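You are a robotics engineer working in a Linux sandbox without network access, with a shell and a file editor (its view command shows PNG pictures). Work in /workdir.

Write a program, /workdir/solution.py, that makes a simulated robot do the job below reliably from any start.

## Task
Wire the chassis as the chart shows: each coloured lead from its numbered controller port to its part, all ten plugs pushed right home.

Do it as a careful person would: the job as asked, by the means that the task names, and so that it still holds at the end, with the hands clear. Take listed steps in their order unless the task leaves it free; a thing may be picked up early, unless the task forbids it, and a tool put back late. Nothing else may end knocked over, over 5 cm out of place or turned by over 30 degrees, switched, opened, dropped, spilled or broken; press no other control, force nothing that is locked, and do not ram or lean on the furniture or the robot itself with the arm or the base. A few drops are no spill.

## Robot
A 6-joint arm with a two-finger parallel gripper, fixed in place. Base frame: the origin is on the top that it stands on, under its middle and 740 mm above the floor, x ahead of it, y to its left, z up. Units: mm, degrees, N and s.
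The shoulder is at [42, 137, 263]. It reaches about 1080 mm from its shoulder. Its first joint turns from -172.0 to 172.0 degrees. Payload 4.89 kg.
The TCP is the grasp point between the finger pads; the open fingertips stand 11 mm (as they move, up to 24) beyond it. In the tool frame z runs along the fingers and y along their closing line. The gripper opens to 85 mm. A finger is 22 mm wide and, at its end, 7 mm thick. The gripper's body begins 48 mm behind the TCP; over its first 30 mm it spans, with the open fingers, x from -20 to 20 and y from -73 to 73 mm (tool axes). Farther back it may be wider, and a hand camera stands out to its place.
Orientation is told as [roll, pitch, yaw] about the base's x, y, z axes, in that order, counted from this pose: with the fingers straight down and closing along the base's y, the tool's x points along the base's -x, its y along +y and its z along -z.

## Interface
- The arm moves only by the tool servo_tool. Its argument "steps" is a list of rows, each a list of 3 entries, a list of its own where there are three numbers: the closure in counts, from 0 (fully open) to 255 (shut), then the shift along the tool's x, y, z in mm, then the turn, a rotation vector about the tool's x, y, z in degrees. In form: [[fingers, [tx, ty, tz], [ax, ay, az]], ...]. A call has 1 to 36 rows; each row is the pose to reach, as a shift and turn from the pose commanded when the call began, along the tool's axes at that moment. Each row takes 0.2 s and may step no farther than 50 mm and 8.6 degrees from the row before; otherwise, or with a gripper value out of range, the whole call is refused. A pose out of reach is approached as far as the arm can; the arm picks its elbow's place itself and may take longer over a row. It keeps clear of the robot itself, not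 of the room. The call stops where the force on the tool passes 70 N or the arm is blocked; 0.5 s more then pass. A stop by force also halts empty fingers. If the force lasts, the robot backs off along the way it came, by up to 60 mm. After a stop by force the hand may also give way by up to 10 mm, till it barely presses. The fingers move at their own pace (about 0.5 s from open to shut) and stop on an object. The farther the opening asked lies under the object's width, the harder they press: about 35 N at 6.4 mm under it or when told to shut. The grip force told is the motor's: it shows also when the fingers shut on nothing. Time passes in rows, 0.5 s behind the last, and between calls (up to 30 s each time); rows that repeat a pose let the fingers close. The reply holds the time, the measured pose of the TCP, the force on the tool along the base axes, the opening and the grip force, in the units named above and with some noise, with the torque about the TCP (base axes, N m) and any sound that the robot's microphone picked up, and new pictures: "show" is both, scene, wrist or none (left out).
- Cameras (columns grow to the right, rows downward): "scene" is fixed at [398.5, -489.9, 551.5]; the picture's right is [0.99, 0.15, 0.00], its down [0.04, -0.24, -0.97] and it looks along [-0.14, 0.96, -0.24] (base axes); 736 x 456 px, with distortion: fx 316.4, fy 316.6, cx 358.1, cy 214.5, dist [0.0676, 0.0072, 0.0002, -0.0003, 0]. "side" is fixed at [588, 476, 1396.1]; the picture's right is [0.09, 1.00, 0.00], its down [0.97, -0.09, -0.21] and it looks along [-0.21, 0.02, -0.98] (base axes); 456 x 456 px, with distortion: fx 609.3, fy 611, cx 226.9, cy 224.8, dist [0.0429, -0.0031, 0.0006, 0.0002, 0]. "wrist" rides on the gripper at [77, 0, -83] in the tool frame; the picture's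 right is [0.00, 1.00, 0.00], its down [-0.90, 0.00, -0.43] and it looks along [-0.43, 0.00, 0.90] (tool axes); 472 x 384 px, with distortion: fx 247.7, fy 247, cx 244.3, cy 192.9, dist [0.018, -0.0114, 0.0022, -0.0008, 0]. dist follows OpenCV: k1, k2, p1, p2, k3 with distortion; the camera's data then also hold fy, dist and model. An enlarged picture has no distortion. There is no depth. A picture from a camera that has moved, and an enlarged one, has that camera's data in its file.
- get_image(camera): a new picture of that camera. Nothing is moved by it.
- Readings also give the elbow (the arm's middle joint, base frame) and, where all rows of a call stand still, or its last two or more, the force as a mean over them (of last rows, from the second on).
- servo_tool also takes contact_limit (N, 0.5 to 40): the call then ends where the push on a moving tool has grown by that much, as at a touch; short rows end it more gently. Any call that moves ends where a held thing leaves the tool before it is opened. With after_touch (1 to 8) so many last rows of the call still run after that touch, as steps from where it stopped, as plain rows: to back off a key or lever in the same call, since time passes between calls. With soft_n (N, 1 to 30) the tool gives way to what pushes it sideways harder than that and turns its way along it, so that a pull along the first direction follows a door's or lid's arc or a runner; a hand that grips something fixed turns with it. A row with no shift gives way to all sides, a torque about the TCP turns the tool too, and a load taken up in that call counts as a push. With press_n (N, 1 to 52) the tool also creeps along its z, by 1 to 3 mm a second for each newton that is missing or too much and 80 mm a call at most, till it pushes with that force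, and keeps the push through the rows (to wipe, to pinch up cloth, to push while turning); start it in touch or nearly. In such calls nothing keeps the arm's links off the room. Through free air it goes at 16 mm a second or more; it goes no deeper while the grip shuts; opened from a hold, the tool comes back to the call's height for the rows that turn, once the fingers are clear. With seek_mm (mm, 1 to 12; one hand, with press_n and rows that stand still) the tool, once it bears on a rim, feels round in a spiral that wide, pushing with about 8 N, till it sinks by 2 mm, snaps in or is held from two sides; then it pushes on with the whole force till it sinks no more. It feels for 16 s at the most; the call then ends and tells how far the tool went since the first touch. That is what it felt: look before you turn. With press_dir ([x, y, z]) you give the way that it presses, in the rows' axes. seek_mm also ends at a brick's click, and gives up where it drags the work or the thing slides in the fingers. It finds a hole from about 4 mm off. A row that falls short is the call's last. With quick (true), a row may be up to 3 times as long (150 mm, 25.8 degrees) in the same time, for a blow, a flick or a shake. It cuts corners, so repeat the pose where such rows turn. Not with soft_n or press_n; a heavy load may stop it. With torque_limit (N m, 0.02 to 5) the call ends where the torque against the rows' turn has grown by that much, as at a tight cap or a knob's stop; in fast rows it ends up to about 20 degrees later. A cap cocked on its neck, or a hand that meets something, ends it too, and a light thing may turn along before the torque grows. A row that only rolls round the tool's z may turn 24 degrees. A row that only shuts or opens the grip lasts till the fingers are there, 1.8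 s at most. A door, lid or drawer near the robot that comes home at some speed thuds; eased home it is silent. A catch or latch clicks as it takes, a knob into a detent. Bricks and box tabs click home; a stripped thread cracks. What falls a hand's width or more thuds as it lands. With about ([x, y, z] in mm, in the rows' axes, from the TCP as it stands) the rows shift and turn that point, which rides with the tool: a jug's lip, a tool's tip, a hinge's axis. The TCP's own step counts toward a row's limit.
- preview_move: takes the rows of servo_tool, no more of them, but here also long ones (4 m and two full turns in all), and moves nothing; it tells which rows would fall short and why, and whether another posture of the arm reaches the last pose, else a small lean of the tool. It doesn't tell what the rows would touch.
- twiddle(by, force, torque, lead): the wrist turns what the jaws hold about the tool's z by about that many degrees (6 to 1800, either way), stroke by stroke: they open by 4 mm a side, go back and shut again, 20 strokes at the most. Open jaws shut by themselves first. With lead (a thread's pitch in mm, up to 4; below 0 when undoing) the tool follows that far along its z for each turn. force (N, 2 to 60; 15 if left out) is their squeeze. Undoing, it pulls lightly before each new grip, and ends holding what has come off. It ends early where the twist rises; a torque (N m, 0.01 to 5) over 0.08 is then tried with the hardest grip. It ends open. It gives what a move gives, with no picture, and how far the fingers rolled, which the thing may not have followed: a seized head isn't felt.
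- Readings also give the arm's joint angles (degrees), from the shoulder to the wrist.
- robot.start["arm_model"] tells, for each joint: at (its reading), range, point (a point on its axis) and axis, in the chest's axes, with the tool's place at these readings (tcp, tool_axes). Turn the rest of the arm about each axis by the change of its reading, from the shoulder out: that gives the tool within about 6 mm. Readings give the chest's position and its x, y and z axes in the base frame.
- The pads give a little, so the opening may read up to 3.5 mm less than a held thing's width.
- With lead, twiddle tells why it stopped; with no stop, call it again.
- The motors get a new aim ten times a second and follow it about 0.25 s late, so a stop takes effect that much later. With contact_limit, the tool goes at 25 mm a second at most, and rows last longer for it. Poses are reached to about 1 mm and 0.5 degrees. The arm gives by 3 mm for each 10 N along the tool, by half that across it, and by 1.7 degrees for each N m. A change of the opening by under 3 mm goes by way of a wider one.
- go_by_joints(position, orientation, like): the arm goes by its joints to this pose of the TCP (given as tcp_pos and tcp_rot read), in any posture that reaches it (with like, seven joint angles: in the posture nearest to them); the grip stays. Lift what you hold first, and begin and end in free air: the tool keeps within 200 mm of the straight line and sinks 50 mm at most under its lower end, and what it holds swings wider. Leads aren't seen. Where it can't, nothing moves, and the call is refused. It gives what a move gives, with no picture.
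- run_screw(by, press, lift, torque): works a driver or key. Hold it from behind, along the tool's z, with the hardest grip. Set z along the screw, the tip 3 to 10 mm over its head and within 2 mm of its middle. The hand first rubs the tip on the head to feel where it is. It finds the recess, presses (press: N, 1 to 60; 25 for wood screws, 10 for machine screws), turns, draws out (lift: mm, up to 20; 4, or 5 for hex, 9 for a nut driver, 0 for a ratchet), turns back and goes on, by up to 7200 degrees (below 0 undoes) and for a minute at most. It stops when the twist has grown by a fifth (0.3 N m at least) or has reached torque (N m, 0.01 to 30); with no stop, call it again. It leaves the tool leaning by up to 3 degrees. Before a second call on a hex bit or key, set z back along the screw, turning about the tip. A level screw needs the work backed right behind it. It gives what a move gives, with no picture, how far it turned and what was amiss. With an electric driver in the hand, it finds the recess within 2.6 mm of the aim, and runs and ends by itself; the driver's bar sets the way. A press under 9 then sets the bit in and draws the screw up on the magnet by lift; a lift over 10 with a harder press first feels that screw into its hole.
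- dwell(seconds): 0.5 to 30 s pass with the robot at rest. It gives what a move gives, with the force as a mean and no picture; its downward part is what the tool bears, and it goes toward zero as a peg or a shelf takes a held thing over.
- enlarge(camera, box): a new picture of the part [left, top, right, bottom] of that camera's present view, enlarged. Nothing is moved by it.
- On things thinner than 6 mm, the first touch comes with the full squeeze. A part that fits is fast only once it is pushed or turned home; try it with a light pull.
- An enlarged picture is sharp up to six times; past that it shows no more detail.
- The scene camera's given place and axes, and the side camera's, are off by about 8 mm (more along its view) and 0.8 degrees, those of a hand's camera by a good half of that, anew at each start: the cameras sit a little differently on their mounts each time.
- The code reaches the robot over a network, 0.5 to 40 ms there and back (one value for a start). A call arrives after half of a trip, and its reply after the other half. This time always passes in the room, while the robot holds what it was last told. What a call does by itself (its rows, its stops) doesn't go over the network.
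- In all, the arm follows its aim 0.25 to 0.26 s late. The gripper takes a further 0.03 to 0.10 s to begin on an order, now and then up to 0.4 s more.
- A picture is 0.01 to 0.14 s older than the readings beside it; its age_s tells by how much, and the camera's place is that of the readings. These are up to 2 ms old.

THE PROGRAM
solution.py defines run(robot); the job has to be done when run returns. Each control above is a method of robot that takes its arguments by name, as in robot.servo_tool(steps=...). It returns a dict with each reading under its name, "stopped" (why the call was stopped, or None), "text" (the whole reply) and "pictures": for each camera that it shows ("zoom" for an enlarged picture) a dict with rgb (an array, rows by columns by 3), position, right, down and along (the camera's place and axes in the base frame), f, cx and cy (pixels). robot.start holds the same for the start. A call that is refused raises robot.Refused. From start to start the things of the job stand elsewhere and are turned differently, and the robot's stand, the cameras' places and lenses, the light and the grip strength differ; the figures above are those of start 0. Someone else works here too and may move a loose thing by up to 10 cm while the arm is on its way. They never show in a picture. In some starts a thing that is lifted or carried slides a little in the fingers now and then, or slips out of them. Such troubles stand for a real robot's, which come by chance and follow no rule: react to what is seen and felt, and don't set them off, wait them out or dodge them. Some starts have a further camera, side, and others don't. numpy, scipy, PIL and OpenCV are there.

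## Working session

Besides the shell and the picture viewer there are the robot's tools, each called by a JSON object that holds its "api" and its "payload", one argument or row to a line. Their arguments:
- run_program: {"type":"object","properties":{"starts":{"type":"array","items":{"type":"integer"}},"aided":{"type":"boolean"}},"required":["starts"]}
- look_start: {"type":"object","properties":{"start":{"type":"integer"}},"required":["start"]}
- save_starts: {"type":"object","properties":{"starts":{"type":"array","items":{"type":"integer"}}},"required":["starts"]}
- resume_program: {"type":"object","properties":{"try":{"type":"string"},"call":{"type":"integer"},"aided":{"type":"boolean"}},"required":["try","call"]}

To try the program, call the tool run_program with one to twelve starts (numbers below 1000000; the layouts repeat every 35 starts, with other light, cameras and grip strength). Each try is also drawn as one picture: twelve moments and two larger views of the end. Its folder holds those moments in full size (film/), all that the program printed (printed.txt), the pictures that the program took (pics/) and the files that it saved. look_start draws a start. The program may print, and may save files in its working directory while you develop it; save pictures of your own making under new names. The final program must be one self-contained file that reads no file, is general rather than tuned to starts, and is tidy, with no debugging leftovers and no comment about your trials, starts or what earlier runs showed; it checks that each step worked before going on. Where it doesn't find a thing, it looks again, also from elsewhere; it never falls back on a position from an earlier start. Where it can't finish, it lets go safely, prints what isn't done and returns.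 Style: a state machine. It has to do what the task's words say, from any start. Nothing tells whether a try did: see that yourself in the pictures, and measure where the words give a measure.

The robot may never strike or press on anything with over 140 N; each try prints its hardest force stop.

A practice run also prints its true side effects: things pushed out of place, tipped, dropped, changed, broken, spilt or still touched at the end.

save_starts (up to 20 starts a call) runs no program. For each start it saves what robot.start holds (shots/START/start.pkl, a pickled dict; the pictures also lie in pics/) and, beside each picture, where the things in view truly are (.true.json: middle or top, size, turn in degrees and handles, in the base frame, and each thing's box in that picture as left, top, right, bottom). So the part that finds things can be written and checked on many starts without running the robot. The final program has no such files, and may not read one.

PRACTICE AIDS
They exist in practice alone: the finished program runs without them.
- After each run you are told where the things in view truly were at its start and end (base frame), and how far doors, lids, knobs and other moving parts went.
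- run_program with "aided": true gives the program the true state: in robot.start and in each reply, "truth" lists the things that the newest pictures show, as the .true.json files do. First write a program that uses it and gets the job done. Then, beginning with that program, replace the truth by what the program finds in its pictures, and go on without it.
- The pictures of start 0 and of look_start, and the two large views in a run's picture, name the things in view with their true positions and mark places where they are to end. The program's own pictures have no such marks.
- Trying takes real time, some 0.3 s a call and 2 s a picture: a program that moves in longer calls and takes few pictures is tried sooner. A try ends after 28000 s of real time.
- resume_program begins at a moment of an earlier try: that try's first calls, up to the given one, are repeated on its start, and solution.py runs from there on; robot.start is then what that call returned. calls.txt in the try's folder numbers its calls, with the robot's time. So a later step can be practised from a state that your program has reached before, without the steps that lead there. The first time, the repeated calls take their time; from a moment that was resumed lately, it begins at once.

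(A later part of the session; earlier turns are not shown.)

View /workdir/view/m.png

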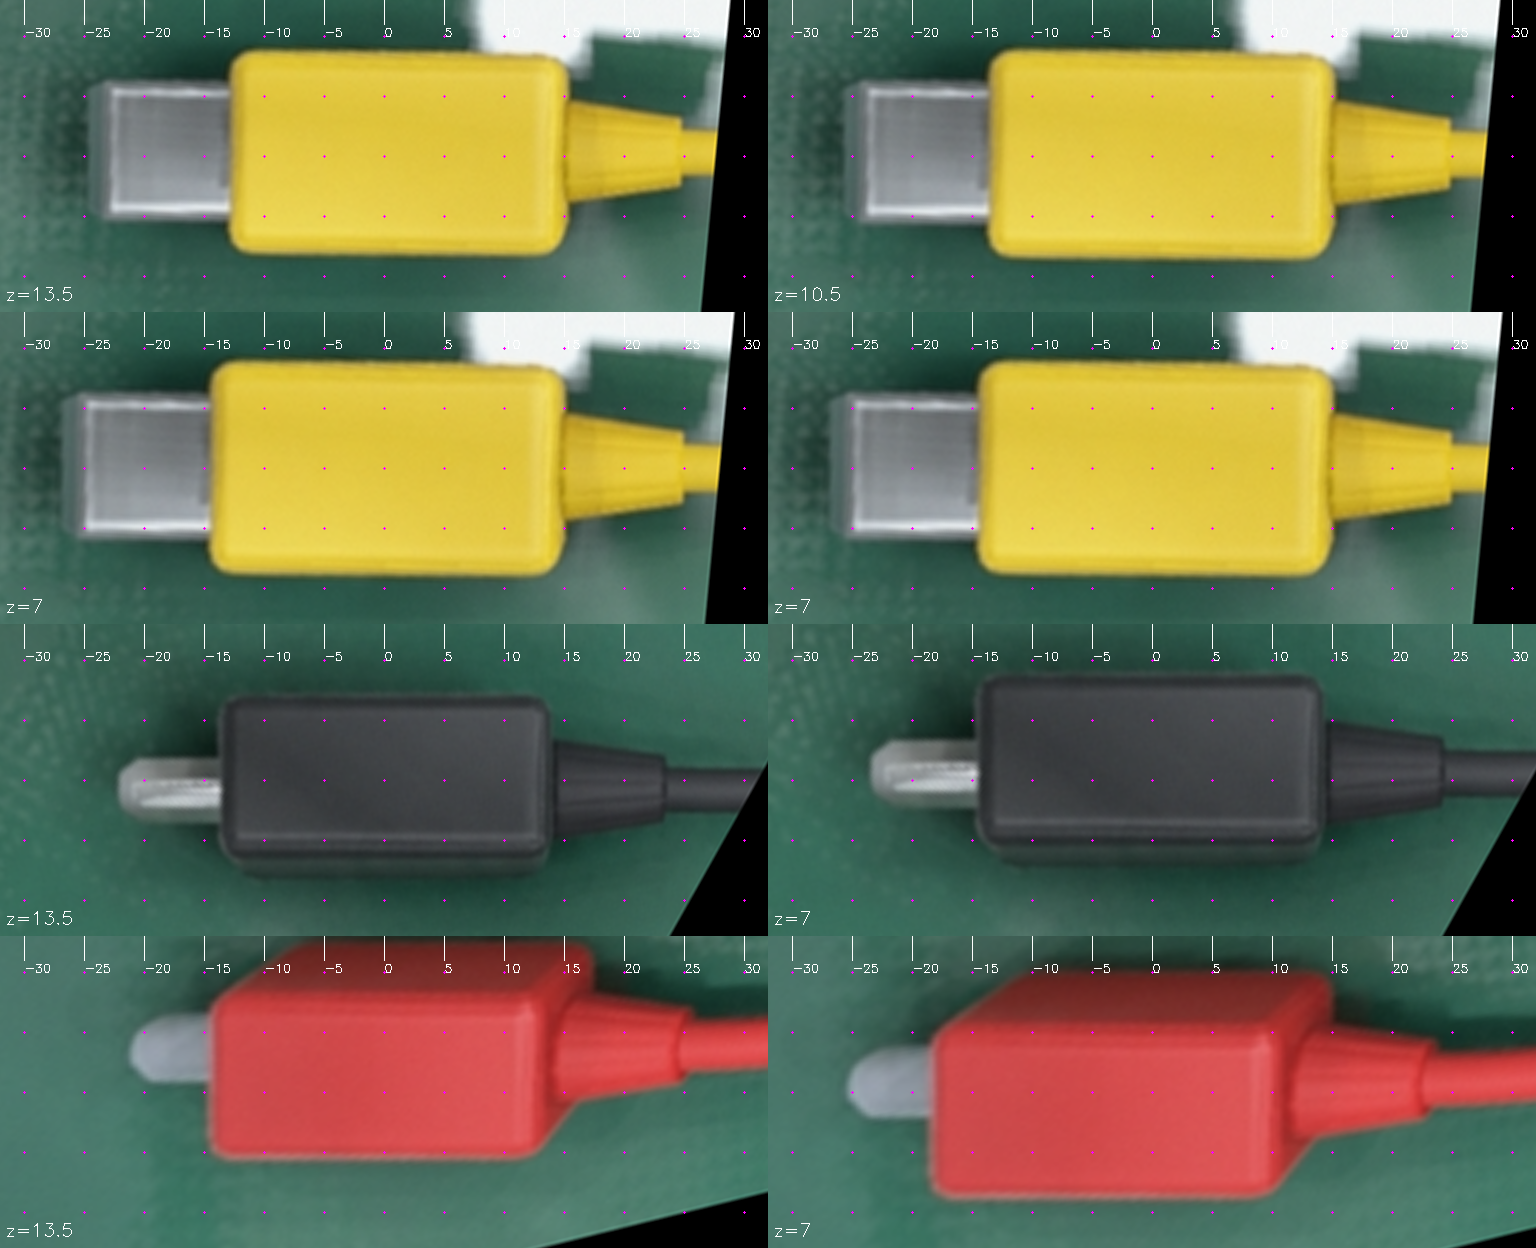

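```bash
mkdir -p /workdir/src; cd /workdir; cat > src/a_head.py <<'E'
"""Wire the chassis as its chart shows.

All seeing is done with the wrist camera, which is first calibrated on the row of sockets.
The job is a state machine (class Job); each state checks its own result and names the next.
Units: mm, degrees, N.
"""
import itertools
from dataclasses import dataclass, replace

import cv2
import numpy as np
from scipy import ndimage
from scipy.optimize import least_squares
from scipy.spatial.transform import Rotation

# ------------------------------------------------------------------ the parts

# Each socket's place along the chassis' front, counted from port 3, and its kind.
SOCKETS = {
    "FAN": (-242.0, "round"), "SWITCH": (-160.0, "flat"),
    1: (-72.0, "flat"), 2: (-36.0, "round"), 3: (0.0, "round"), 4: (36.0, "flat"), 5: (72.0, "flat"),
    "SENSOR": (143.0, "flat"), "DISPLAY": (213.0, "flat"), "POWER": (293.0, "round"),
}
SOCKET_HEIGHT = 48.0
HOLE_AREA = {"round": 33.0, "flat": 117.0}

UP = np.array([0.0, 0.0, 1.0])


def heading(angle):
    """The level unit vector at this angle from the base's x."""
    return np.array([np.cos(np.radians(angle)), np.sin(np.radians(angle)), 0.0])


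def wrap(angle):
    return (angle + 180.0) % 360.0 - 180.0


def turn(yaw, roll, pitch):
    return Rotation.from_euler("ZXY", [yaw, roll, pitch], degrees=True).as_matrix()


def angles_of(matrix):
    """Yaw, roll and pitch as `turn` takes them."""
    return Rotation.from_matrix(matrix).as_euler("ZXY", degrees=True)


E
cat > src/b_arm.py <<'E'
# ------------------------------------------------------------------ the arm

FINGERS_DOWN = np.diag([1.0, -1.0, -1.0])
WRIST_BACK, WRIST_SIDE, WRIST_LINK = 242.0, 126.0, 100.0
SHOULDER_OUT, SHOULDER_HEIGHT, ARM_SPAN = 60.0, 263.0, 800.0
ROLL_JOINT_LIMIT = 172.0
OPEN, SHUT = 85.0, 0.0


@dataclass(frozen=True)
class Pose:
    """A pose of the TCP. The camera stands out toward `yaw`, which counts on through whole turns;
    `tilt` leans the hand toward the camera's side and `roll` across that."""
    pos: np.ndarray
    yaw: float
    tilt: float = 0.0
    roll: float = 0.0

    @property
    def axes(self):
        return turn(self.yaw, self.roll, self.tilt) @ FINGERS_DOWN

    def shifted(self, by):
        return replace(self, pos=self.pos + by)

    def at_height(self, z):
        return replace(self, pos=np.array([self.pos[0], self.pos[1], z]))

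    def toward(self, other, share):
        return Pose(self.pos + share * (other.pos - self.pos), self.yaw + share * (other.yaw - self.yaw),
                    self.tilt + share * (other.tilt - self.tilt), self.roll + share * (other.roll - self.roll))

    def reachable(self):
        """Whether the arm is long enough for this pose and its last joint can turn so far."""
        x, _, z = self.axes.T
        wrist = self.pos - WRIST_BACK * z
        radius = np.hypot(wrist[0], wrist[1])
        if radius < 2 * WRIST_SIDE:
            return False
        base = np.degrees(np.arctan2(wrist[1], wrist[0]) - np.arcsin(WRIST_SIDE / radius))
        across = heading(base + 90)
        link = np.cross(across, z)
        link /= np.linalg.norm(link)
        shoulder = SHOULDER_OUT * heading(base) + WRIST_SIDE * across + SHOULDER_HEIGHT * UP
        upright = base - 180 - self.yaw
        joint = upright + wrap(np.degrees(np.arctan2(np.cross(link, x) @ z, link @ x)) - upright)
        return abs(joint) < ROLL_JOINT_LIMIT and np.linalg.norm(wrist + WRIST_LINK * link - shoulder) < ARM_SPAN


class Arm:
    """Moves through poses given in the base frame, and keeps the last readings."""

    def __init__(self, robot):
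        self.robot = robot
        self.opening = OPEN
        self.read(robot.start)

    def read(self, reply):
        self.reply = reply
        rot = Rotation.from_euler("xyz", reply["tcp_rot"], degrees=True).as_matrix()
        yaw, roll, tilt = angles_of(rot @ np.diag([-1.0, 1.0, -1.0]) @ FINGERS_DOWN)
        joints = reply["joint angles"]
        upright = joints[0] - 180 - joints[-1]
        self.pose = Pose(np.array(reply["tcp_pos"], float), upright + wrap(yaw - upright), tilt, roll)
        return reply

    @property
    def width(self):
        return self.reply["grip_width"]

    @property
    def force(self):
        return np.array(self.reply.get("mean force", self.reply["force"]), float)

    def send(self, poses, **options):
        """One call through these poses. Returns why it stopped early, or None."""
        start, axes = self.pose.pos, self.pose.axes
        closure = int(round(np.clip(255 * (1 - self.opening / OPEN), 0, 255)))
        rows = [[closure, (axes.T @ (p.pos - start)).tolist(),
                 Rotation.from_matrix(axes.T @ p.axes).as_rotvec(degrees=True).tolist()] for p in poses]
        return self.read(self.robot.servo_tool(steps=rows, show="none", **options))["stopped"]

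    def move(self, *way, step=45.0, swing=8.0, rest=0, **options):
        """Go through the poses of `way` in rows of at most `step` mm and `swing` degrees, then
        stand for `rest` rows. Returns why it stopped early, or None."""
        poses = []
        for a, b in zip((self.pose,) + way, way):
            angle = np.linalg.norm([b.yaw - a.yaw, b.tilt - a.tilt, b.roll - a.roll])
            if abs(a.roll) > 3 or abs(b.roll) > 3:
                angle *= 1.3
            count = max(1, int(np.ceil(max(np.linalg.norm(b.pos - a.pos) / step, angle / swing))))
            poses += [a.toward(b, k / count) for k in range(1, count + 1)]
        poses += poses[-1:] * rest
        while poses:
            count = 1
            while count < min(36, len(poses)) and abs(poses[count].yaw - self.pose.yaw) < 160:
                count += 1
            stopped = self.send(poses[:count], **options)
            poses = poses[count:]
            if stopped:
                return stopped
            if poses and np.linalg.norm(poses[0].pos - self.pose.pos) > 49:
                return self.move(*poses, step=49.0, swing=8.5, **options)
        return None

    def settle(self, pose, within=0.5, tries=3):
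        """Correct what is left of a move, till the TCP is this near the pose."""
        for _ in range(tries):
            if np.linalg.norm(pose.pos - self.pose.pos) <= within or self.move(pose, step=10.0):
                break

    def grip(self, opening):
        self.opening = opening
        self.send([self.pose])


E
cat > src/c_cam.py <<'E'
# ------------------------------------------------------------------ the camera

class Camera:
    """The wrist camera. `error` is how it sits off its given mount: a shift and a turn."""

    def __init__(self, robot, arm):
        self.robot, self.arm = robot, arm
        picture = robot.start["pictures"]["wrist"]
        given = Rotation.from_matrix(np.array([picture["right"], picture["down"], picture["along"]]).T)
        self.given_axes = arm.pose.axes.T @ given.as_matrix()
        self.given_place = arm.pose.axes.T @ (picture["position"] - arm.pose.pos)
        self.lens = {key: value for key, value in picture.items() if key != "rgb"}
        self.height, self.width = picture["rgb"].shape[:2]
        self.set_error(np.zeros(6))

    def set_error(self, error):
        self.error = error
        self.place = self.given_place + self.given_axes @ error[:3]
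        self.axes = self.given_axes @ Rotation.from_rotvec(error[3:], degrees=True).as_matrix()

    def look(self):
        return View(self, self.arm.pose, self.robot.get_image(camera="wrist")["pictures"]["wrist"])

    def look_at(self, point, zoom):
        """An enlarged picture round a point."""
        size = np.array([self.width, self.height])
        half = size / zoom / 2
        middle = np.clip(View(self, self.arm.pose, self.lens).project(point), half, size - half)
        box = [int(round(side)) for side in (*(middle - half), *(middle + half))]
        return View(self, self.arm.pose, self.robot.enlarge(camera="wrist", box=box)["pictures"]["zoom"])

    def pose_to_see(self, point, distance, yaw, slope):
        """The pose that aims the camera at a point, looking down by `slope` degrees."""
        sight = self.axes[:, 2]
        pose = Pose(np.zeros(3), yaw, 90 - slope - np.degrees(np.arctan2(-sight[0], sight[2])))
        return pose.shifted(point - pose.axes @ (self.place + distance * sight))


class View:
    """A picture and the pose of the hand that it was taken from."""

    def __init__(self, camera, pose, picture):
        self.camera, self.pose, self.tool = camera, pose, pose.axes
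        self.rgb = picture.get("rgb")
        self.focal = np.array([picture["f"], picture.get("fy", picture["f"])])
        self.middle = np.array([picture["cx"], picture["cy"]]) - 0.5
        self.dist = np.array(picture.get("dist", np.zeros(5)), float)

    @property
    def place(self):
        return self.pose.pos + self.tool @ self.camera.place

    @property
    def axes(self):
        return self.tool @ self.camera.axes

    def depth(self, points):
        return (points - self.place) @ self.axes[:, 2]

    def project(self, points):
        local = (points - self.place) @ self.axes
        flat = np.clip(local[..., :2] / np.maximum(local[..., 2:], 1.0), -1.6, 1.6)
        x, y = flat[..., 0], flat[..., 1]
        k1, k2, p1, p2, k3 = self.dist
        r2 = x * x + y * y
        gain = 1 + r2 * (k1 + r2 * (k2 + r2 * k3))
        bent = np.stack([x * gain + 2 * p1 * x * y + p2 * (r2 + 2 * x * x),
                         y * gain + 2 * p2 * x * y + p1 * (r2 + 2 * y * y)], axis=-1)
        return bent * self.focal + self.middle

    def rays(self, pixels):
        flat = (np.asarray(pixels, float).reshape(-1, 1, 2) - self.middle) / self.focal
        flat = cv2.undistortPoints(flat, np.eye(3), self.dist).reshape(-1, 2)
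        return np.c_[flat, np.ones(len(flat))] @ self.axes.T

    def on_plane(self, pixels, point, normal=UP):
        rays = self.rays(pixels)
        return self.place + rays * ((point - self.place) @ normal / (rays @ normal))[:, None]


E
cat > src/d_chassis.py <<'E'
# ------------------------------------------------------------------ the chassis

@dataclass(frozen=True)
class Chassis:
    """`origin` is the mouth of port 3; the sockets face toward `yaw`."""
    origin: np.ndarray
    yaw: float

    @property
    def out(self):
        return heading(self.yaw)

    @property
    def along(self):
        return heading(self.yaw + 90)

    @property
    def bench(self):
        return self.origin[2] - SOCKET_HEIGHT

    def point(self, out, along, up):
        return self.origin + out * self.out + along * self.along + (up - SOCKET_HEIGHT) * UP

    def local(self, points):
        """How far the points lie before the front, along it, and above the bench."""
        return (points - self.origin) @ np.array([self.out, self.along, UP]).T + SOCKET_HEIGHT * UP

    def socket(self, name):
        return self.origin + SOCKETS[name][0] * self.along


def find_holes(view):
    """Solid dark spots on a light ground, as (pixel, area in pixels)."""
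    light = view.rgb.max(axis=2).astype(np.float32)
    size = 2 * int(view.focal[0] / 20) + 1
    ground = cv2.GaussianBlur(cv2.morphologyEx(light, cv2.MORPH_CLOSE, np.ones((size, size))), (0, 0), 1.0)
    shade = light / np.maximum(ground, 1.0)
    count, labels, boxes, _ = cv2.connectedComponentsWithStats(((shade < 0.6) & (ground > 70)).astype(np.uint8))
    holes = []
    for label in range(1, count):
        left, top, wide, high, area = boxes[label]
        inside = min(left, top) > 2 and left + wide < light.shape[1] - 2 and top + high < light.shape[0] - 2
        if not inside or area < 10 or max(wide, high) > 3 * min(wide, high):
            continue
        window = np.s_[top - 2:top + high + 2, left - 2:left + wide + 2]
        spot = (labels[window] == label).astype(np.uint8)
        hull = cv2.fillConvexPoly(spot.copy(), cv2.convexHull(cv2.findNonZero(spot)), 1)
        if area < 0.88 * hull.sum():
            continue
        weight = np.clip((0.8 - shade[window]) / 0.35, 0, 1) * cv2.dilate(hull, np.ones((3, 3)))
        row, column = ndimage.center_of_mass(weight)
        holes.append((np.array([left - 2 + column, top - 2 + row]), float(weight.sum())))
    return holes


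def match_holes(view, holes, chassis, within):
    """The holes that have the place and the size of a socket of this chassis, as {socket: pixel}."""
    if not holes:
        return {}
    pixels = np.array([pixel for pixel, _ in holes])
    points = view.on_plane(pixels, chassis.origin, chassis.out)
    slant = np.abs(view.rays(pixels) @ chassis.out)
    areas = np.array([area for _, area in holes]) * (view.depth(points) / view.focal[0]) ** 2 / slant
    found = {}
    for name, (_, kind) in SOCKETS.items():
        off = np.linalg.norm(points - chassis.socket(name), axis=1)
        off[np.abs(np.log(areas / HOLE_AREA[kind])) > 0.5] = np.inf
        if off.min() < within:
            found[name] = pixels[off.argmin()]
    return found


def guess_chassis(view):
    """The chassis whose row of sockets best explains the holes in this view, or None."""
    holes = [hole for hole in find_holes(view) if view.rays(hole[0])[0, 2] < -0.15]
    if len(holes) < 5:
        return None
    points = view.on_plane([pixel for pixel, _ in holes], SOCKET_HEIGHT * UP)
    best, most = None, 4
    for a, b in itertools.permutations(points, 2):
        span = np.linalg.norm(b - a)
        yaw = wrap(np.degrees(np.arctan2(b[1] - a[1], b[0] - a[0])) - 90)
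        if span < 100 or (view.place - a) @ heading(yaw) < 50:
            continue
        for (first, _), (second, _) in itertools.combinations(SOCKETS.values(), 2):
            if abs(span / (second - first) - 1) < 0.07:
                chassis = Chassis((a + b) / 2 - (first + second) / 2 * heading(yaw + 90), yaw)
                found = match_holes(view, holes, chassis, 7.0)
                if len(found) > most and {2, 3} <= set(found):
                    best, most = chassis, len(found)
    return best


def fit_chassis(camera, chassis, sightings):
    """Fit the chassis and the camera's mount to [(view, {socket: pixel})].
    Returns the chassis and the usual misfit in pixels."""
    def misfit(values):
        camera.set_error(values[4:].copy())
        trial = Chassis(values[:3], values[3])
        errors = [view.project(np.array([trial.socket(name) for name in found])) - np.array(list(found.values()))
                  for view, found in sightings if found]
        doubt = np.r_[(values[2] - SOCKET_HEIGHT) / 1.5, values[4:7] / 4.0, values[7:] / 0.5]
        return np.r_[0.2 * doubt, np.concatenate(errors).ravel()]

    start = np.r_[chassis.origin, chassis.yaw, camera.error]
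    values = least_squares(misfit, start, loss="soft_l1", f_scale=0.4).x
    return Chassis(values[:3], values[3]), float(np.median(np.abs(misfit(values)[7:])))


E
cat > src/dev_log.py <<'E'


# ---- development only: record every call
import pickle as _pickle, time as _time, zlib as _zlib
np.set_printoptions(precision=2, suppress=True, linewidth=170)
class _Recorder:
    def __init__(self, robot):
        self._r = robot; self.start = robot.start; self.Refused = robot.Refused; self.log = [('start', {}, robot.start)]
        self.t0 = _time.time()
    def __getattr__(self, name):
        def call(**kw):
            r = getattr(self._r, name)(**kw)
            self.log.append((name, kw, r)); return r
        return call
    def save(self):
        _pickle.dump(self.log, open('log.pkl', 'wb'))
E
cat > src/exp1.py <<'E'
def run(robot):
    robot=_Recorder(robot)
    try:
        arm=Arm(robot); cam=Camera(robot,arm)
        p=Pose(np.array([340.,500,170]),0,35)
        arm.move(arm.pose.at_height(max(arm.pose.pos[2],340)),replace(p.at_height(330),yaw=-90,tilt=0),p,rest=1)
        v=cam.look(); ch=guess_chassis(v); print(ch)
        S=[(v,match_holes(v,find_holes(v),ch,7))]
        ch,e=fit_chassis(cam,ch,S); print(ch,e,cam.error)
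        for al,z,yaw,tilt,roll in [(200,100,25,42,0),(40,105,0,35,-25),(0,80,0,22,0),(-40,105,0,35,25),(-170,100,-28,42,0)]:
            arm.move(Pose(ch.point(75,al,z),ch.yaw+yaw,tilt,roll),rest=1)
            v=cam.look(); S.append((v,match_holes(v,find_holes(v),ch,7)))
            ch,e=fit_chassis(cam,ch,S); print(list(S[-1][1]),ch,e,cam.error)
        for al in (-220,20,260):
            q=Pose(ch.point(200,al,200),ch.yaw-3,15); print(q.reachable()); arm.move(q,rest=1); cam.look()
        q=cam.pose_to_see(ch.point(-260,20,170),400,ch.yaw,22); print(q); arm.move(q,rest=1); cam.look()
        print(_time.time()-robot.t0)
    finally: robot.save()
E
cat src/a_head.py src/b_arm.py src/c_cam.py src/d_chassis.py src/dev_log.py src/exp1.py > solution.py
```

```text
(no output)
```

{"api": "run_program", "payload": {
  "starts": [0,13,32],
  "aided": true
}}

```text
start 0: the program ran to its end; ended at 27 s after 21 calls; force stops 0; side effects: none; picture: runs/008_start0/film.png
truly, at the start (base frame, mm): yellow lead middle [416.0, 686.0, 3.0]; yellow plug middle [329.0, 658.0, 7.0], turned 85.0 degrees; yellow plug middle [334.0, 728.0, 7.0], turned 85.0 degrees; black lead middle [445.0, 373.0, 3.0]; black plug middle [329.0, 375.0, 7.0], turned 61.0 degrees; black plug middle [383.0, 471.0, 7.0], turned 61.0 degrees; red lead middle [386.0, 528.0, 3.0]; red plug middle [278.0, 460.0, 7.0], turned 92.0 degrees; red plug middle [272.0, 620.0, 7.0], turned 92.0 degrees; white lead middle [427.0, 197.0, 3.0]; white plug middle [349.0, 145.0, 7.0], turned 102.0 degrees; white plug middle [333.0, 213.0, 7.0], turned 102.0 degrees; blue lead middle [383.0, 866.0, 3.0]; blue plug middle [298.0, 805.0, 7.0], turned 103.0 degrees; blue plug middle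 [281.0, 884.0, 7.0], turned 103.0 degrees
truly, at the end (base frame, mm): yellow lead middle [416.0, 686.0, 3.0]; yellow plug middle [329.0, 658.0, 7.0], turned 85.0 degrees; yellow plug middle [334.0, 728.0, 7.0], turned 85.0 degrees; black lead middle [445.0, 373.0, 3.0]; black plug middle [329.0, 375.0, 7.0], turned 61.0 degrees; black plug middle [383.0, 471.0, 7.0], turned 61.0 degrees; red lead middle [386.0, 528.0, 3.0]; red plug middle [278.0, 460.0, 7.0], turned 92.0 degrees; red plug middle [272.0, 620.0, 7.0], turned 92.0 degrees; white lead middle [427.0, 197.0, 3.0]; white plug middle [349.0, 145.0, 7.0], turned 102.0 degrees; white plug middle [333.0, 213.0, 7.0], turned 102.0 degrees; blue lead middle [383.0, 866.0, 3.0]; blue plug middle [298.0, 805.0, 7.0], turned 103.0 degrees; blue plug middle [281.0, 884.0, 7.0], turned 103.0 degrees; wiring chart middle [-83.0, 567.0, 133.0], turned 90.0 degrees
Chassis(origin=array([206.52, 504.17,  48.  ]), yaw=np.float64(-0.5036104620654385))
Chassis(origin=array([216.97, 501.41,  48.55]), yaw=np.float64(-0.0458518596274685)) 0.02319571521749708 [ 0.   -3.66  1.93  0.25 -0.12 -0.22]
[1, 2, 3, 4, 5, 'SENSOR', 'DISPLAY', 'POWER'] Chassis(origin=array([212.89, 499.13,  48.46]), yaw=np.float64(0.1851548763306754)) 0.02246600320036407 [ 1.26 -1.    5.49  0.41  0.1  -0.34]
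['SWITCH', 1, 2, 3, 4, 5, 'SENSOR'] Chassis(origin=array([213.02, 497.96,  47.27]), yaw=np.float64(0.0952088750641471)) 0.031578107731149885 [ 2.73 -1.82  6.06  0.47  0.03 -0.28]
[2, 3, 4, 'SENSOR'] Chassis(origin=array([213.28, 498.2 ,  47.42]), yaw=np.float64(0.1321127574869943)) 0.05033161305198064 [ 2.53 -1.61  5.69  0.5   0.04 -0.29]
['SWITCH', 1, 2, 3, 4, 5, 'SENSOR', 'DISPLAY'] Chassis(origin=array([213.35, 498.04,  48.  ]), yaw=np.float64(-0.013170551213890743)) 0.06915364273280034 [ 3.27 -1.34  5.21  0.48 -0.07 -0.21]
['FAN', 'SWITCH', 1, 2, 3, 4, 5, 'SENSOR', 'DISPLAY'] Chassis(origin=array([213.91, 498.06,  47.95]), yaw=np.float64(0.04537717450192927)) 0.08195997363321794 [ 3.03 -1.67  4.82  0.47  0.   -0.24]
True
True
True
Pose(pos=array([214.88, 520.31, 314.39]), yaw=np.float64(0.04537717450192927), tilt=np.float64(42.96042440713971), roll=0.0)
40.49951791763306

start 13: the program ran to its end; ended at 26 s after 21 calls; force stops 0; side effects: none; picture: runs/008_start13/film.png
truly, at the start (base frame, mm): yellow lead middle [371.0, 596.0, 3.0]; yellow plug middle [284.0, 565.0, 7.0], turned 87.0 degrees; yellow plug middle [287.0, 635.0, 7.0], turned 87.0 degrees; black lead middle [394.0, 344.0, 3.0]; black plug middle [311.0, 263.0, 7.0], turned 106.0 degrees; black plug middle [281.0, 369.0, 7.0], turned 106.0 degrees; red lead middle [399.0, 527.0, 4.0]; red plug middle [290.0, 440.0, 7.0], turned 93.0 degrees; red plug middle [282.0, 600.0, 7.0], turned 93.0 degrees; white lead middle [421.0, 193.0, 3.0]; white plug middle [337.0, 151.0, 7.0], turned 95.0 degrees; white plug middle [331.0, 221.0, 7.0], turned 95.0 degrees; blue lead middle [397.0, 807.0, 3.0]; blue plug middle [310.0, 750.0, 7.0], turned 100.0 degrees; blue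 plug middle [295.0, 829.0, 7.0], turned 100.0 degrees; wiring chart middle [-22.0, 455.0, 133.0], turned 91.0 degrees
truly, at the end (base frame, mm): yellow lead middle [371.0, 596.0, 3.0]; yellow plug middle [284.0, 565.0, 7.0], turned 87.0 degrees; yellow plug middle [287.0, 635.0, 7.0], turned 87.0 degrees; black lead middle [394.0, 344.0, 3.0]; black plug middle [311.0, 263.0, 7.0], turned 106.0 degrees; black plug middle [281.0, 369.0, 7.0], turned 106.0 degrees; red lead middle [399.0, 527.0, 4.0]; red plug middle [290.0, 440.0, 7.0], turned 93.0 degrees; red plug middle [282.0, 600.0, 7.0], turned 93.0 degrees; white lead middle [421.0, 193.0, 3.0]; white plug middle [337.0, 151.0, 7.0], turned 95.0 degrees; white plug middle [331.0, 221.0, 7.0], turned 95.0 degrees; blue lead middle [397.0, 807.0, 3.0]; blue plug middle [310.0, 750.0, 7.0], turned 100.0 degrees; blue plug middle [295.0, 829.0, 7.0], turned 100.0 degrees; wiring chart middle [-22.0, 455.0, 133.0], turned 91.0 degrees
Chassis(origin=array([217.59, 502.46,  48.  ]), yaw=np.float64(0.0032912929744952635))
Chassis(origin=array([224.12, 500.  ,  48.37]), yaw=np.float64(0.05248205493108455)) 0.025648742382621492 [ 0.   -2.37  1.29  0.16  0.01  0.02]
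['SWITCH', 2, 3, 4, 5, 'SENSOR', 'DISPLAY', 'POWER'] Chassis(origin=array([215.46, 499.3 ,  48.39]), yaw=np.float64(0.1844258392434912)) 0.02325252071315731 [ 0.53 -0.08  8.81 -0.26  0.07 -0.04]
['SWITCH', 1, 2, 3, 4, 5] Chassis(origin=array([215.54, 498.36,  48.07]), yaw=np.float64(0.13395833277319033)) 0.0461488517739852 [ 1.71 -0.09  9.08 -0.2   0.01  0.01]
[2, 3, 4, 'SENSOR'] Chassis(origin=array([215.67, 498.53,  47.97]), yaw=np.float64(0.18757686025209674)) 0.055634743729825686 [ 1.34 -0.04  8.98 -0.16  0.06 -0.01]
['SWITCH', 1, 2, 3, 4, 5, 'SENSOR', 'DISPLAY'] Chassis(origin=array([215.65, 498.36,  47.67]), yaw=np.float64(0.2111136895272783)) 0.06269790778409856 [ 1.32 -0.29  9.24 -0.16  0.09 -0.03]
['FAN', 'SWITCH', 1, 2, 3, 5] Chassis(origin=array([215.05, 498.33,  47.74]), yaw=np.float64(0.11487591179808822)) 0.09287918282493024 [ 1.56 -0.05  9.64 -0.18  0.01  0.  ]
True
True
True
Pose(pos=array([221.63, 518.65, 313.52]), yaw=np.float64(0.11487591179808822), tilt=np.float64(42.39501025756648), roll=0.0)
39.69772815704346

start 32: the program ran to its end; ended at 26 s after 21 calls; force stops 0; side effects: none; picture: runs/008_start32/film.png
truly, at the start (base frame, mm): yellow lead middle [435.0, 682.0, 3.0]; yellow plug middle [352.0, 643.0, 7.0], turned 93.0 degrees; yellow plug middle [348.0, 713.0, 7.0], turned 93.0 degrees; black lead middle [464.0, 400.0, 3.0]; black plug middle [355.0, 360.0, 7.0], turned 82.0 degrees; black plug middle [371.0, 469.0, 7.0], turned 82.0 degrees; red lead middle [375.0, 526.0, 3.0]; red plug middle [307.0, 456.0, 7.0], turned 113.0 degrees; red plug middle [246.0, 604.0, 7.0], turned 113.0 degrees; white lead middle [445.0, 237.0, 3.0]; white plug middle [366.0, 185.0, 7.0], turned 102.0 degrees; white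 plug middle [352.0, 254.0, 7.0], turned 102.0 degrees; blue lead middle [428.0, 776.0, 3.0]; blue plug middle [324.0, 781.0, 7.0], turned 65.0 degrees; blue plug middle [358.0, 853.0, 7.0], turned 65.0 degrees; wiring chart middle [-28.0, 553.0, 133.0], turned 87.0 degrees
truly, at the end (base frame, mm): yellow lead middle [435.0, 682.0, 3.0]; yellow plug middle [352.0, 643.0, 7.0], turned 93.0 degrees; yellow plug middle [348.0, 713.0, 7.0], turned 93.0 degrees; black lead middle [464.0, 400.0, 3.0]; black plug middle [355.0, 360.0, 7.0], turned 82.0 degrees; black plug middle [371.0, 469.0, 7.0], turned 82.0 degrees; red lead middle [375.0, 526.0, 3.0]; red plug middle [307.0, 456.0, 7.0], turned 113.0 degrees; red plug middle [246.0, 604.0, 7.0], turned 113.0 degrees; white lead middle [445.0, 237.0, 3.0]; white plug middle [366.0, 185.0, 7.0], turned 102.0 degrees; white plug middle [352.0, 254.0, 7.0], turned 102.0 degrees; blue lead middle [428.0, 776.0, 3.0]; blue plug middle [324.0, 781.0, 7.0], turned 65.0 degrees; blue plug middle [358.0, 853.0, 7.0], turned 65.0 degrees; wiring chart middle [-28.0, 553.0, 133.0], turned 87.0 degrees
Chassis(origin=array([223.54, 498.54,  48.  ]), yaw=np.float64(-0.43670278127649453))
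Chassis(origin=array([226.31, 498.49,  48.18]), yaw=np.float64(-0.016322822081822275)) 0.01584157493954308 [ 0.   -1.11  0.62  0.08 -0.14 -0.26]
[5, 'SENSOR', 'DISPLAY', 'POWER'] Chassis(origin=array([213.98, 499.1 ,  48.02]), yaw=np.float64(0.12090896583772322)) 0.030346086000477612 [-0.78  2.95 11.46 -0.32 -0.08 -0.34]
['SWITCH', 1, 2, 3, 4, 5] Chassis(origin=array([214.23, 497.69,  47.65]), yaw=np.float64(0.0006415353119342611)) 0.04696783141920946 [ 1.39  2.97 11.65 -0.23 -0.24 -0.26]
[2, 3, 4, 'SENSOR'] Chassis(origin=array([214.81, 498.06,  47.98]), yaw=np.float64(0.0547523584920295)) 0.060075469019309935 [ 1.2   3.54 11.01 -0.11 -0.25 -0.28]
['SWITCH', 1, 2, 3, 4, 5, 'SENSOR', 'DISPLAY'] Chassis(origin=array([214.74, 497.87,  47.91]), yaw=np.float64(0.012691371435193777)) 0.06176531815199482 [ 1.36  3.29 11.08 -0.16 -0.25 -0.28]
['FAN', 'SWITCH', 1, 2, 3, 4, 5, 'SENSOR', 'DISPLAY'] Chassis(origin=array([214.86, 497.82,  47.87]), yaw=np.float64(0.09257528445653032)) 0.08471354224995764 [ 1.19  3.12 10.97 -0.19 -0.19 -0.34]
True
True
True
Pose(pos=array([224.09, 518.45, 311.09]), yaw=np.float64(0.09257528445653032), tilt=np.float64(42.35957996269381), roll=0.0)
38.64746975898743
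```

```bash
cd /workdir; ls runs
```

```text
002_start1
004_start0
005_start0
006_start0
007_start0
008_start0
008_start13
008_start32
```

```bash
cd /workdir; cat > tools/lib.py <<'E'
import pickle,cv2,numpy as np,sys,glob,os
np.set_printoptions(precision=2, suppress=True, linewidth=170)
def load(d): return pickle.load(open(d+'/log.pkl','rb'))
def pics(log): return [(k,list(r['pictures'].values())[-1]) for k,(n,kw,r) in enumerate(log) if n in('get_image','enlarge')]
def sheet(items,cols,out='view/m.png',scale=1,flip=True):
    ims=[]
    for tag,im in items:
        t=np.zeros((384,472,3),np.uint8)
        if im.ndim==2: im=np.dstack([im]*3)
        if im.shape[0]>384 or im.shape[1]>472:
            s=min(384/im.shape[0],472/im.shape[1]); im=cv2.resize(im,None,fx=s,fy=s,interpolation=cv2.INTER_AREA)[:384,:472]
        if flip: im=im[::-1,::-1]
        t[:im.shape[0],:im.shape[1]]=im
        if scale!=1: t=cv2.resize(t,None,fx=scale,fy=scale,interpolation=cv2.INTER_AREA)
        cv2.putText(t,str(tag),(3,14),0,.5,(255,0,255),1); ims.append(t)
    while len(ims)%cols: ims.append(ims[0]*0)
    cv2.imwrite(out,np.vstack([np.hstack(ims[k:k+cols]) for k in range(0,len(ims),cols)])[...,::-1])
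E
python3 - <<'E'
import sys; sys.path.insert(0,'tools')
from lib import *
it=[]
for s in (0,13,32): it+=[(f'{s}:{k}',p['rgb']) for k,p in pics(load(f'runs/008_start{s}'))[-4:]]
sheet(it,4)
E
```

```text
(no output)
```

View /workdir/view/m.png

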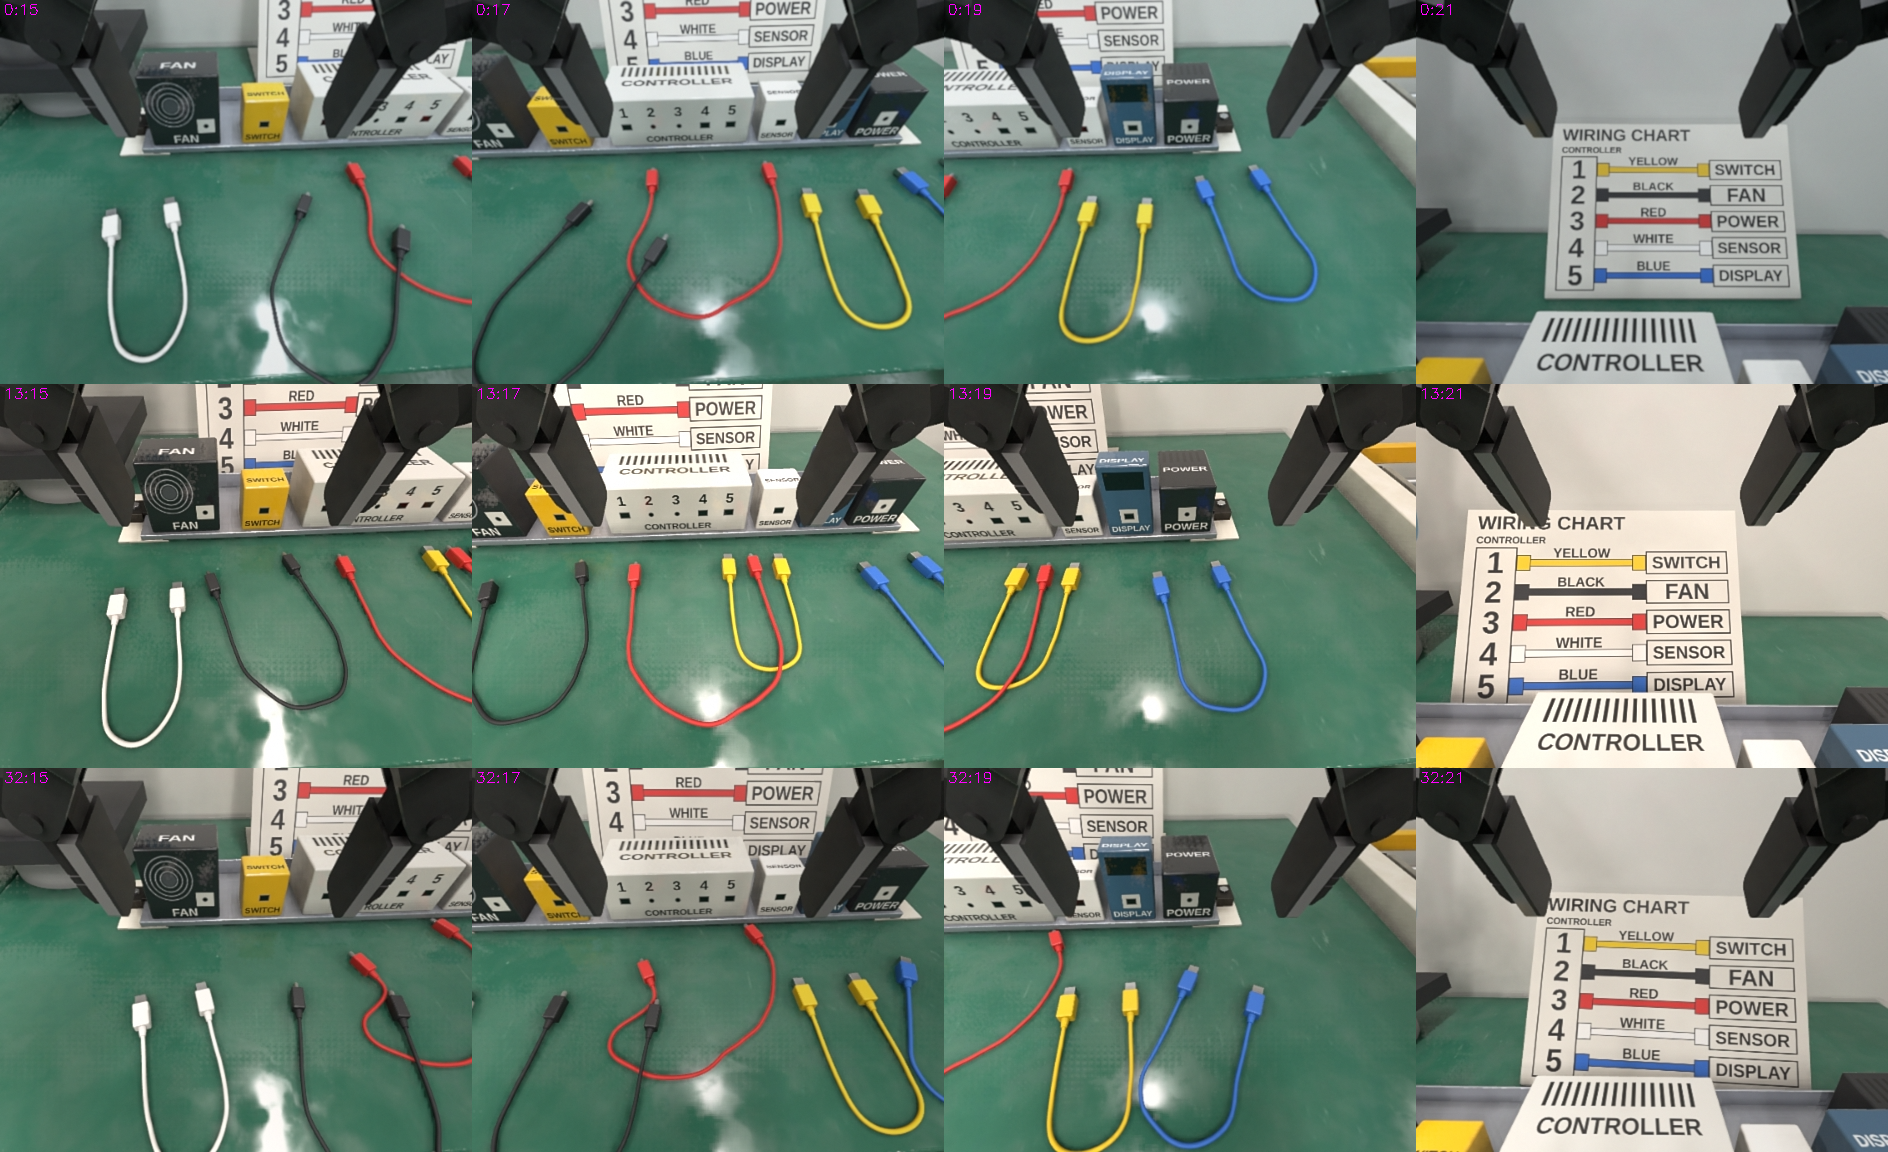

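```bash
cd /workdir; sed -i 's|values\[4:7\] / 4.0, values|values[4:7] / [3.0, 3.0, 7.0], values|' src/d_chassis.py; cat > src/exp1.py <<'E'
def run(robot):
    robot=_Recorder(robot)
    try:
        arm=Arm(robot); cam=Camera(robot,arm)
        p=Pose(np.array([340.,500,170]),0,35)
        arm.move(arm.pose.at_height(max(arm.pose.pos[2],340)),replace(p.at_height(330),yaw=-90,tilt=0),p,rest=1)
        v=cam.look(); ch=guess_chassis(v)
        H=[(v,find_holes(v))]
        for al,z,yaw,tilt,roll in [(200,100,25,42,0),(40,105,0,35,-25),(0,80,0,22,0),(-40,105,0,35,25),(-170,100,-28,42,0)]:
            arm.move(Pose(ch.point(75,al,z),ch.yaw+yaw,tilt,roll),rest=1)
            v=cam.look(); H.append((v,find_holes(v)))
            for w in (14,4):
                S=[(v,match_holes(v,h,ch,w)) for v,h in H]; ch,e=fit_chassis(cam,ch,S)
        print([len(s[1]) for s in S],ch.origin,round(ch.yaw,2),round(e,2),cam.error)
        T={}
        for al in (-220,20,260):
            q=Pose(ch.point(200,al,200),ch.yaw-3,15); arm.move(q,rest=1); cam.look()
            for t in robot.log[-1][2]['truth']:
                if 'plug' in t['name']: T[tuple(t['centre'])]=t
        q=cam.pose_to_see(ch.point(-260,20,160),400,ch.yaw,33); arm.move(q,rest=1); cam.look(); cam.look_at(ch.point(-240,20,130),1.3)
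        for c in sorted(T,key=lambda c:-c[1])[1::2]:
            c=np.array(c)
            for dy in (45,-45):
                for yaw in (0,-15,-30,-45):
                    q=Pose(np.zeros(3),yaw); q=q.shifted(c+heading(yaw)*25+heading(yaw+90)*dy+[0,0,220]-q.axes@cam.place)
                    if q.reachable(): break
                else: print('unreachable',c); continue
                arm.move(q,rest=1); cam.look_at(c,2.5)
        print(round(_time.time()-robot.t0))
    finally: robot.save()
E
cat src/a_head.py src/b_arm.py src/c_cam.py src/d_chassis.py src/dev_log.py src/exp1.py > solution.py
```

```text
(no output)
```

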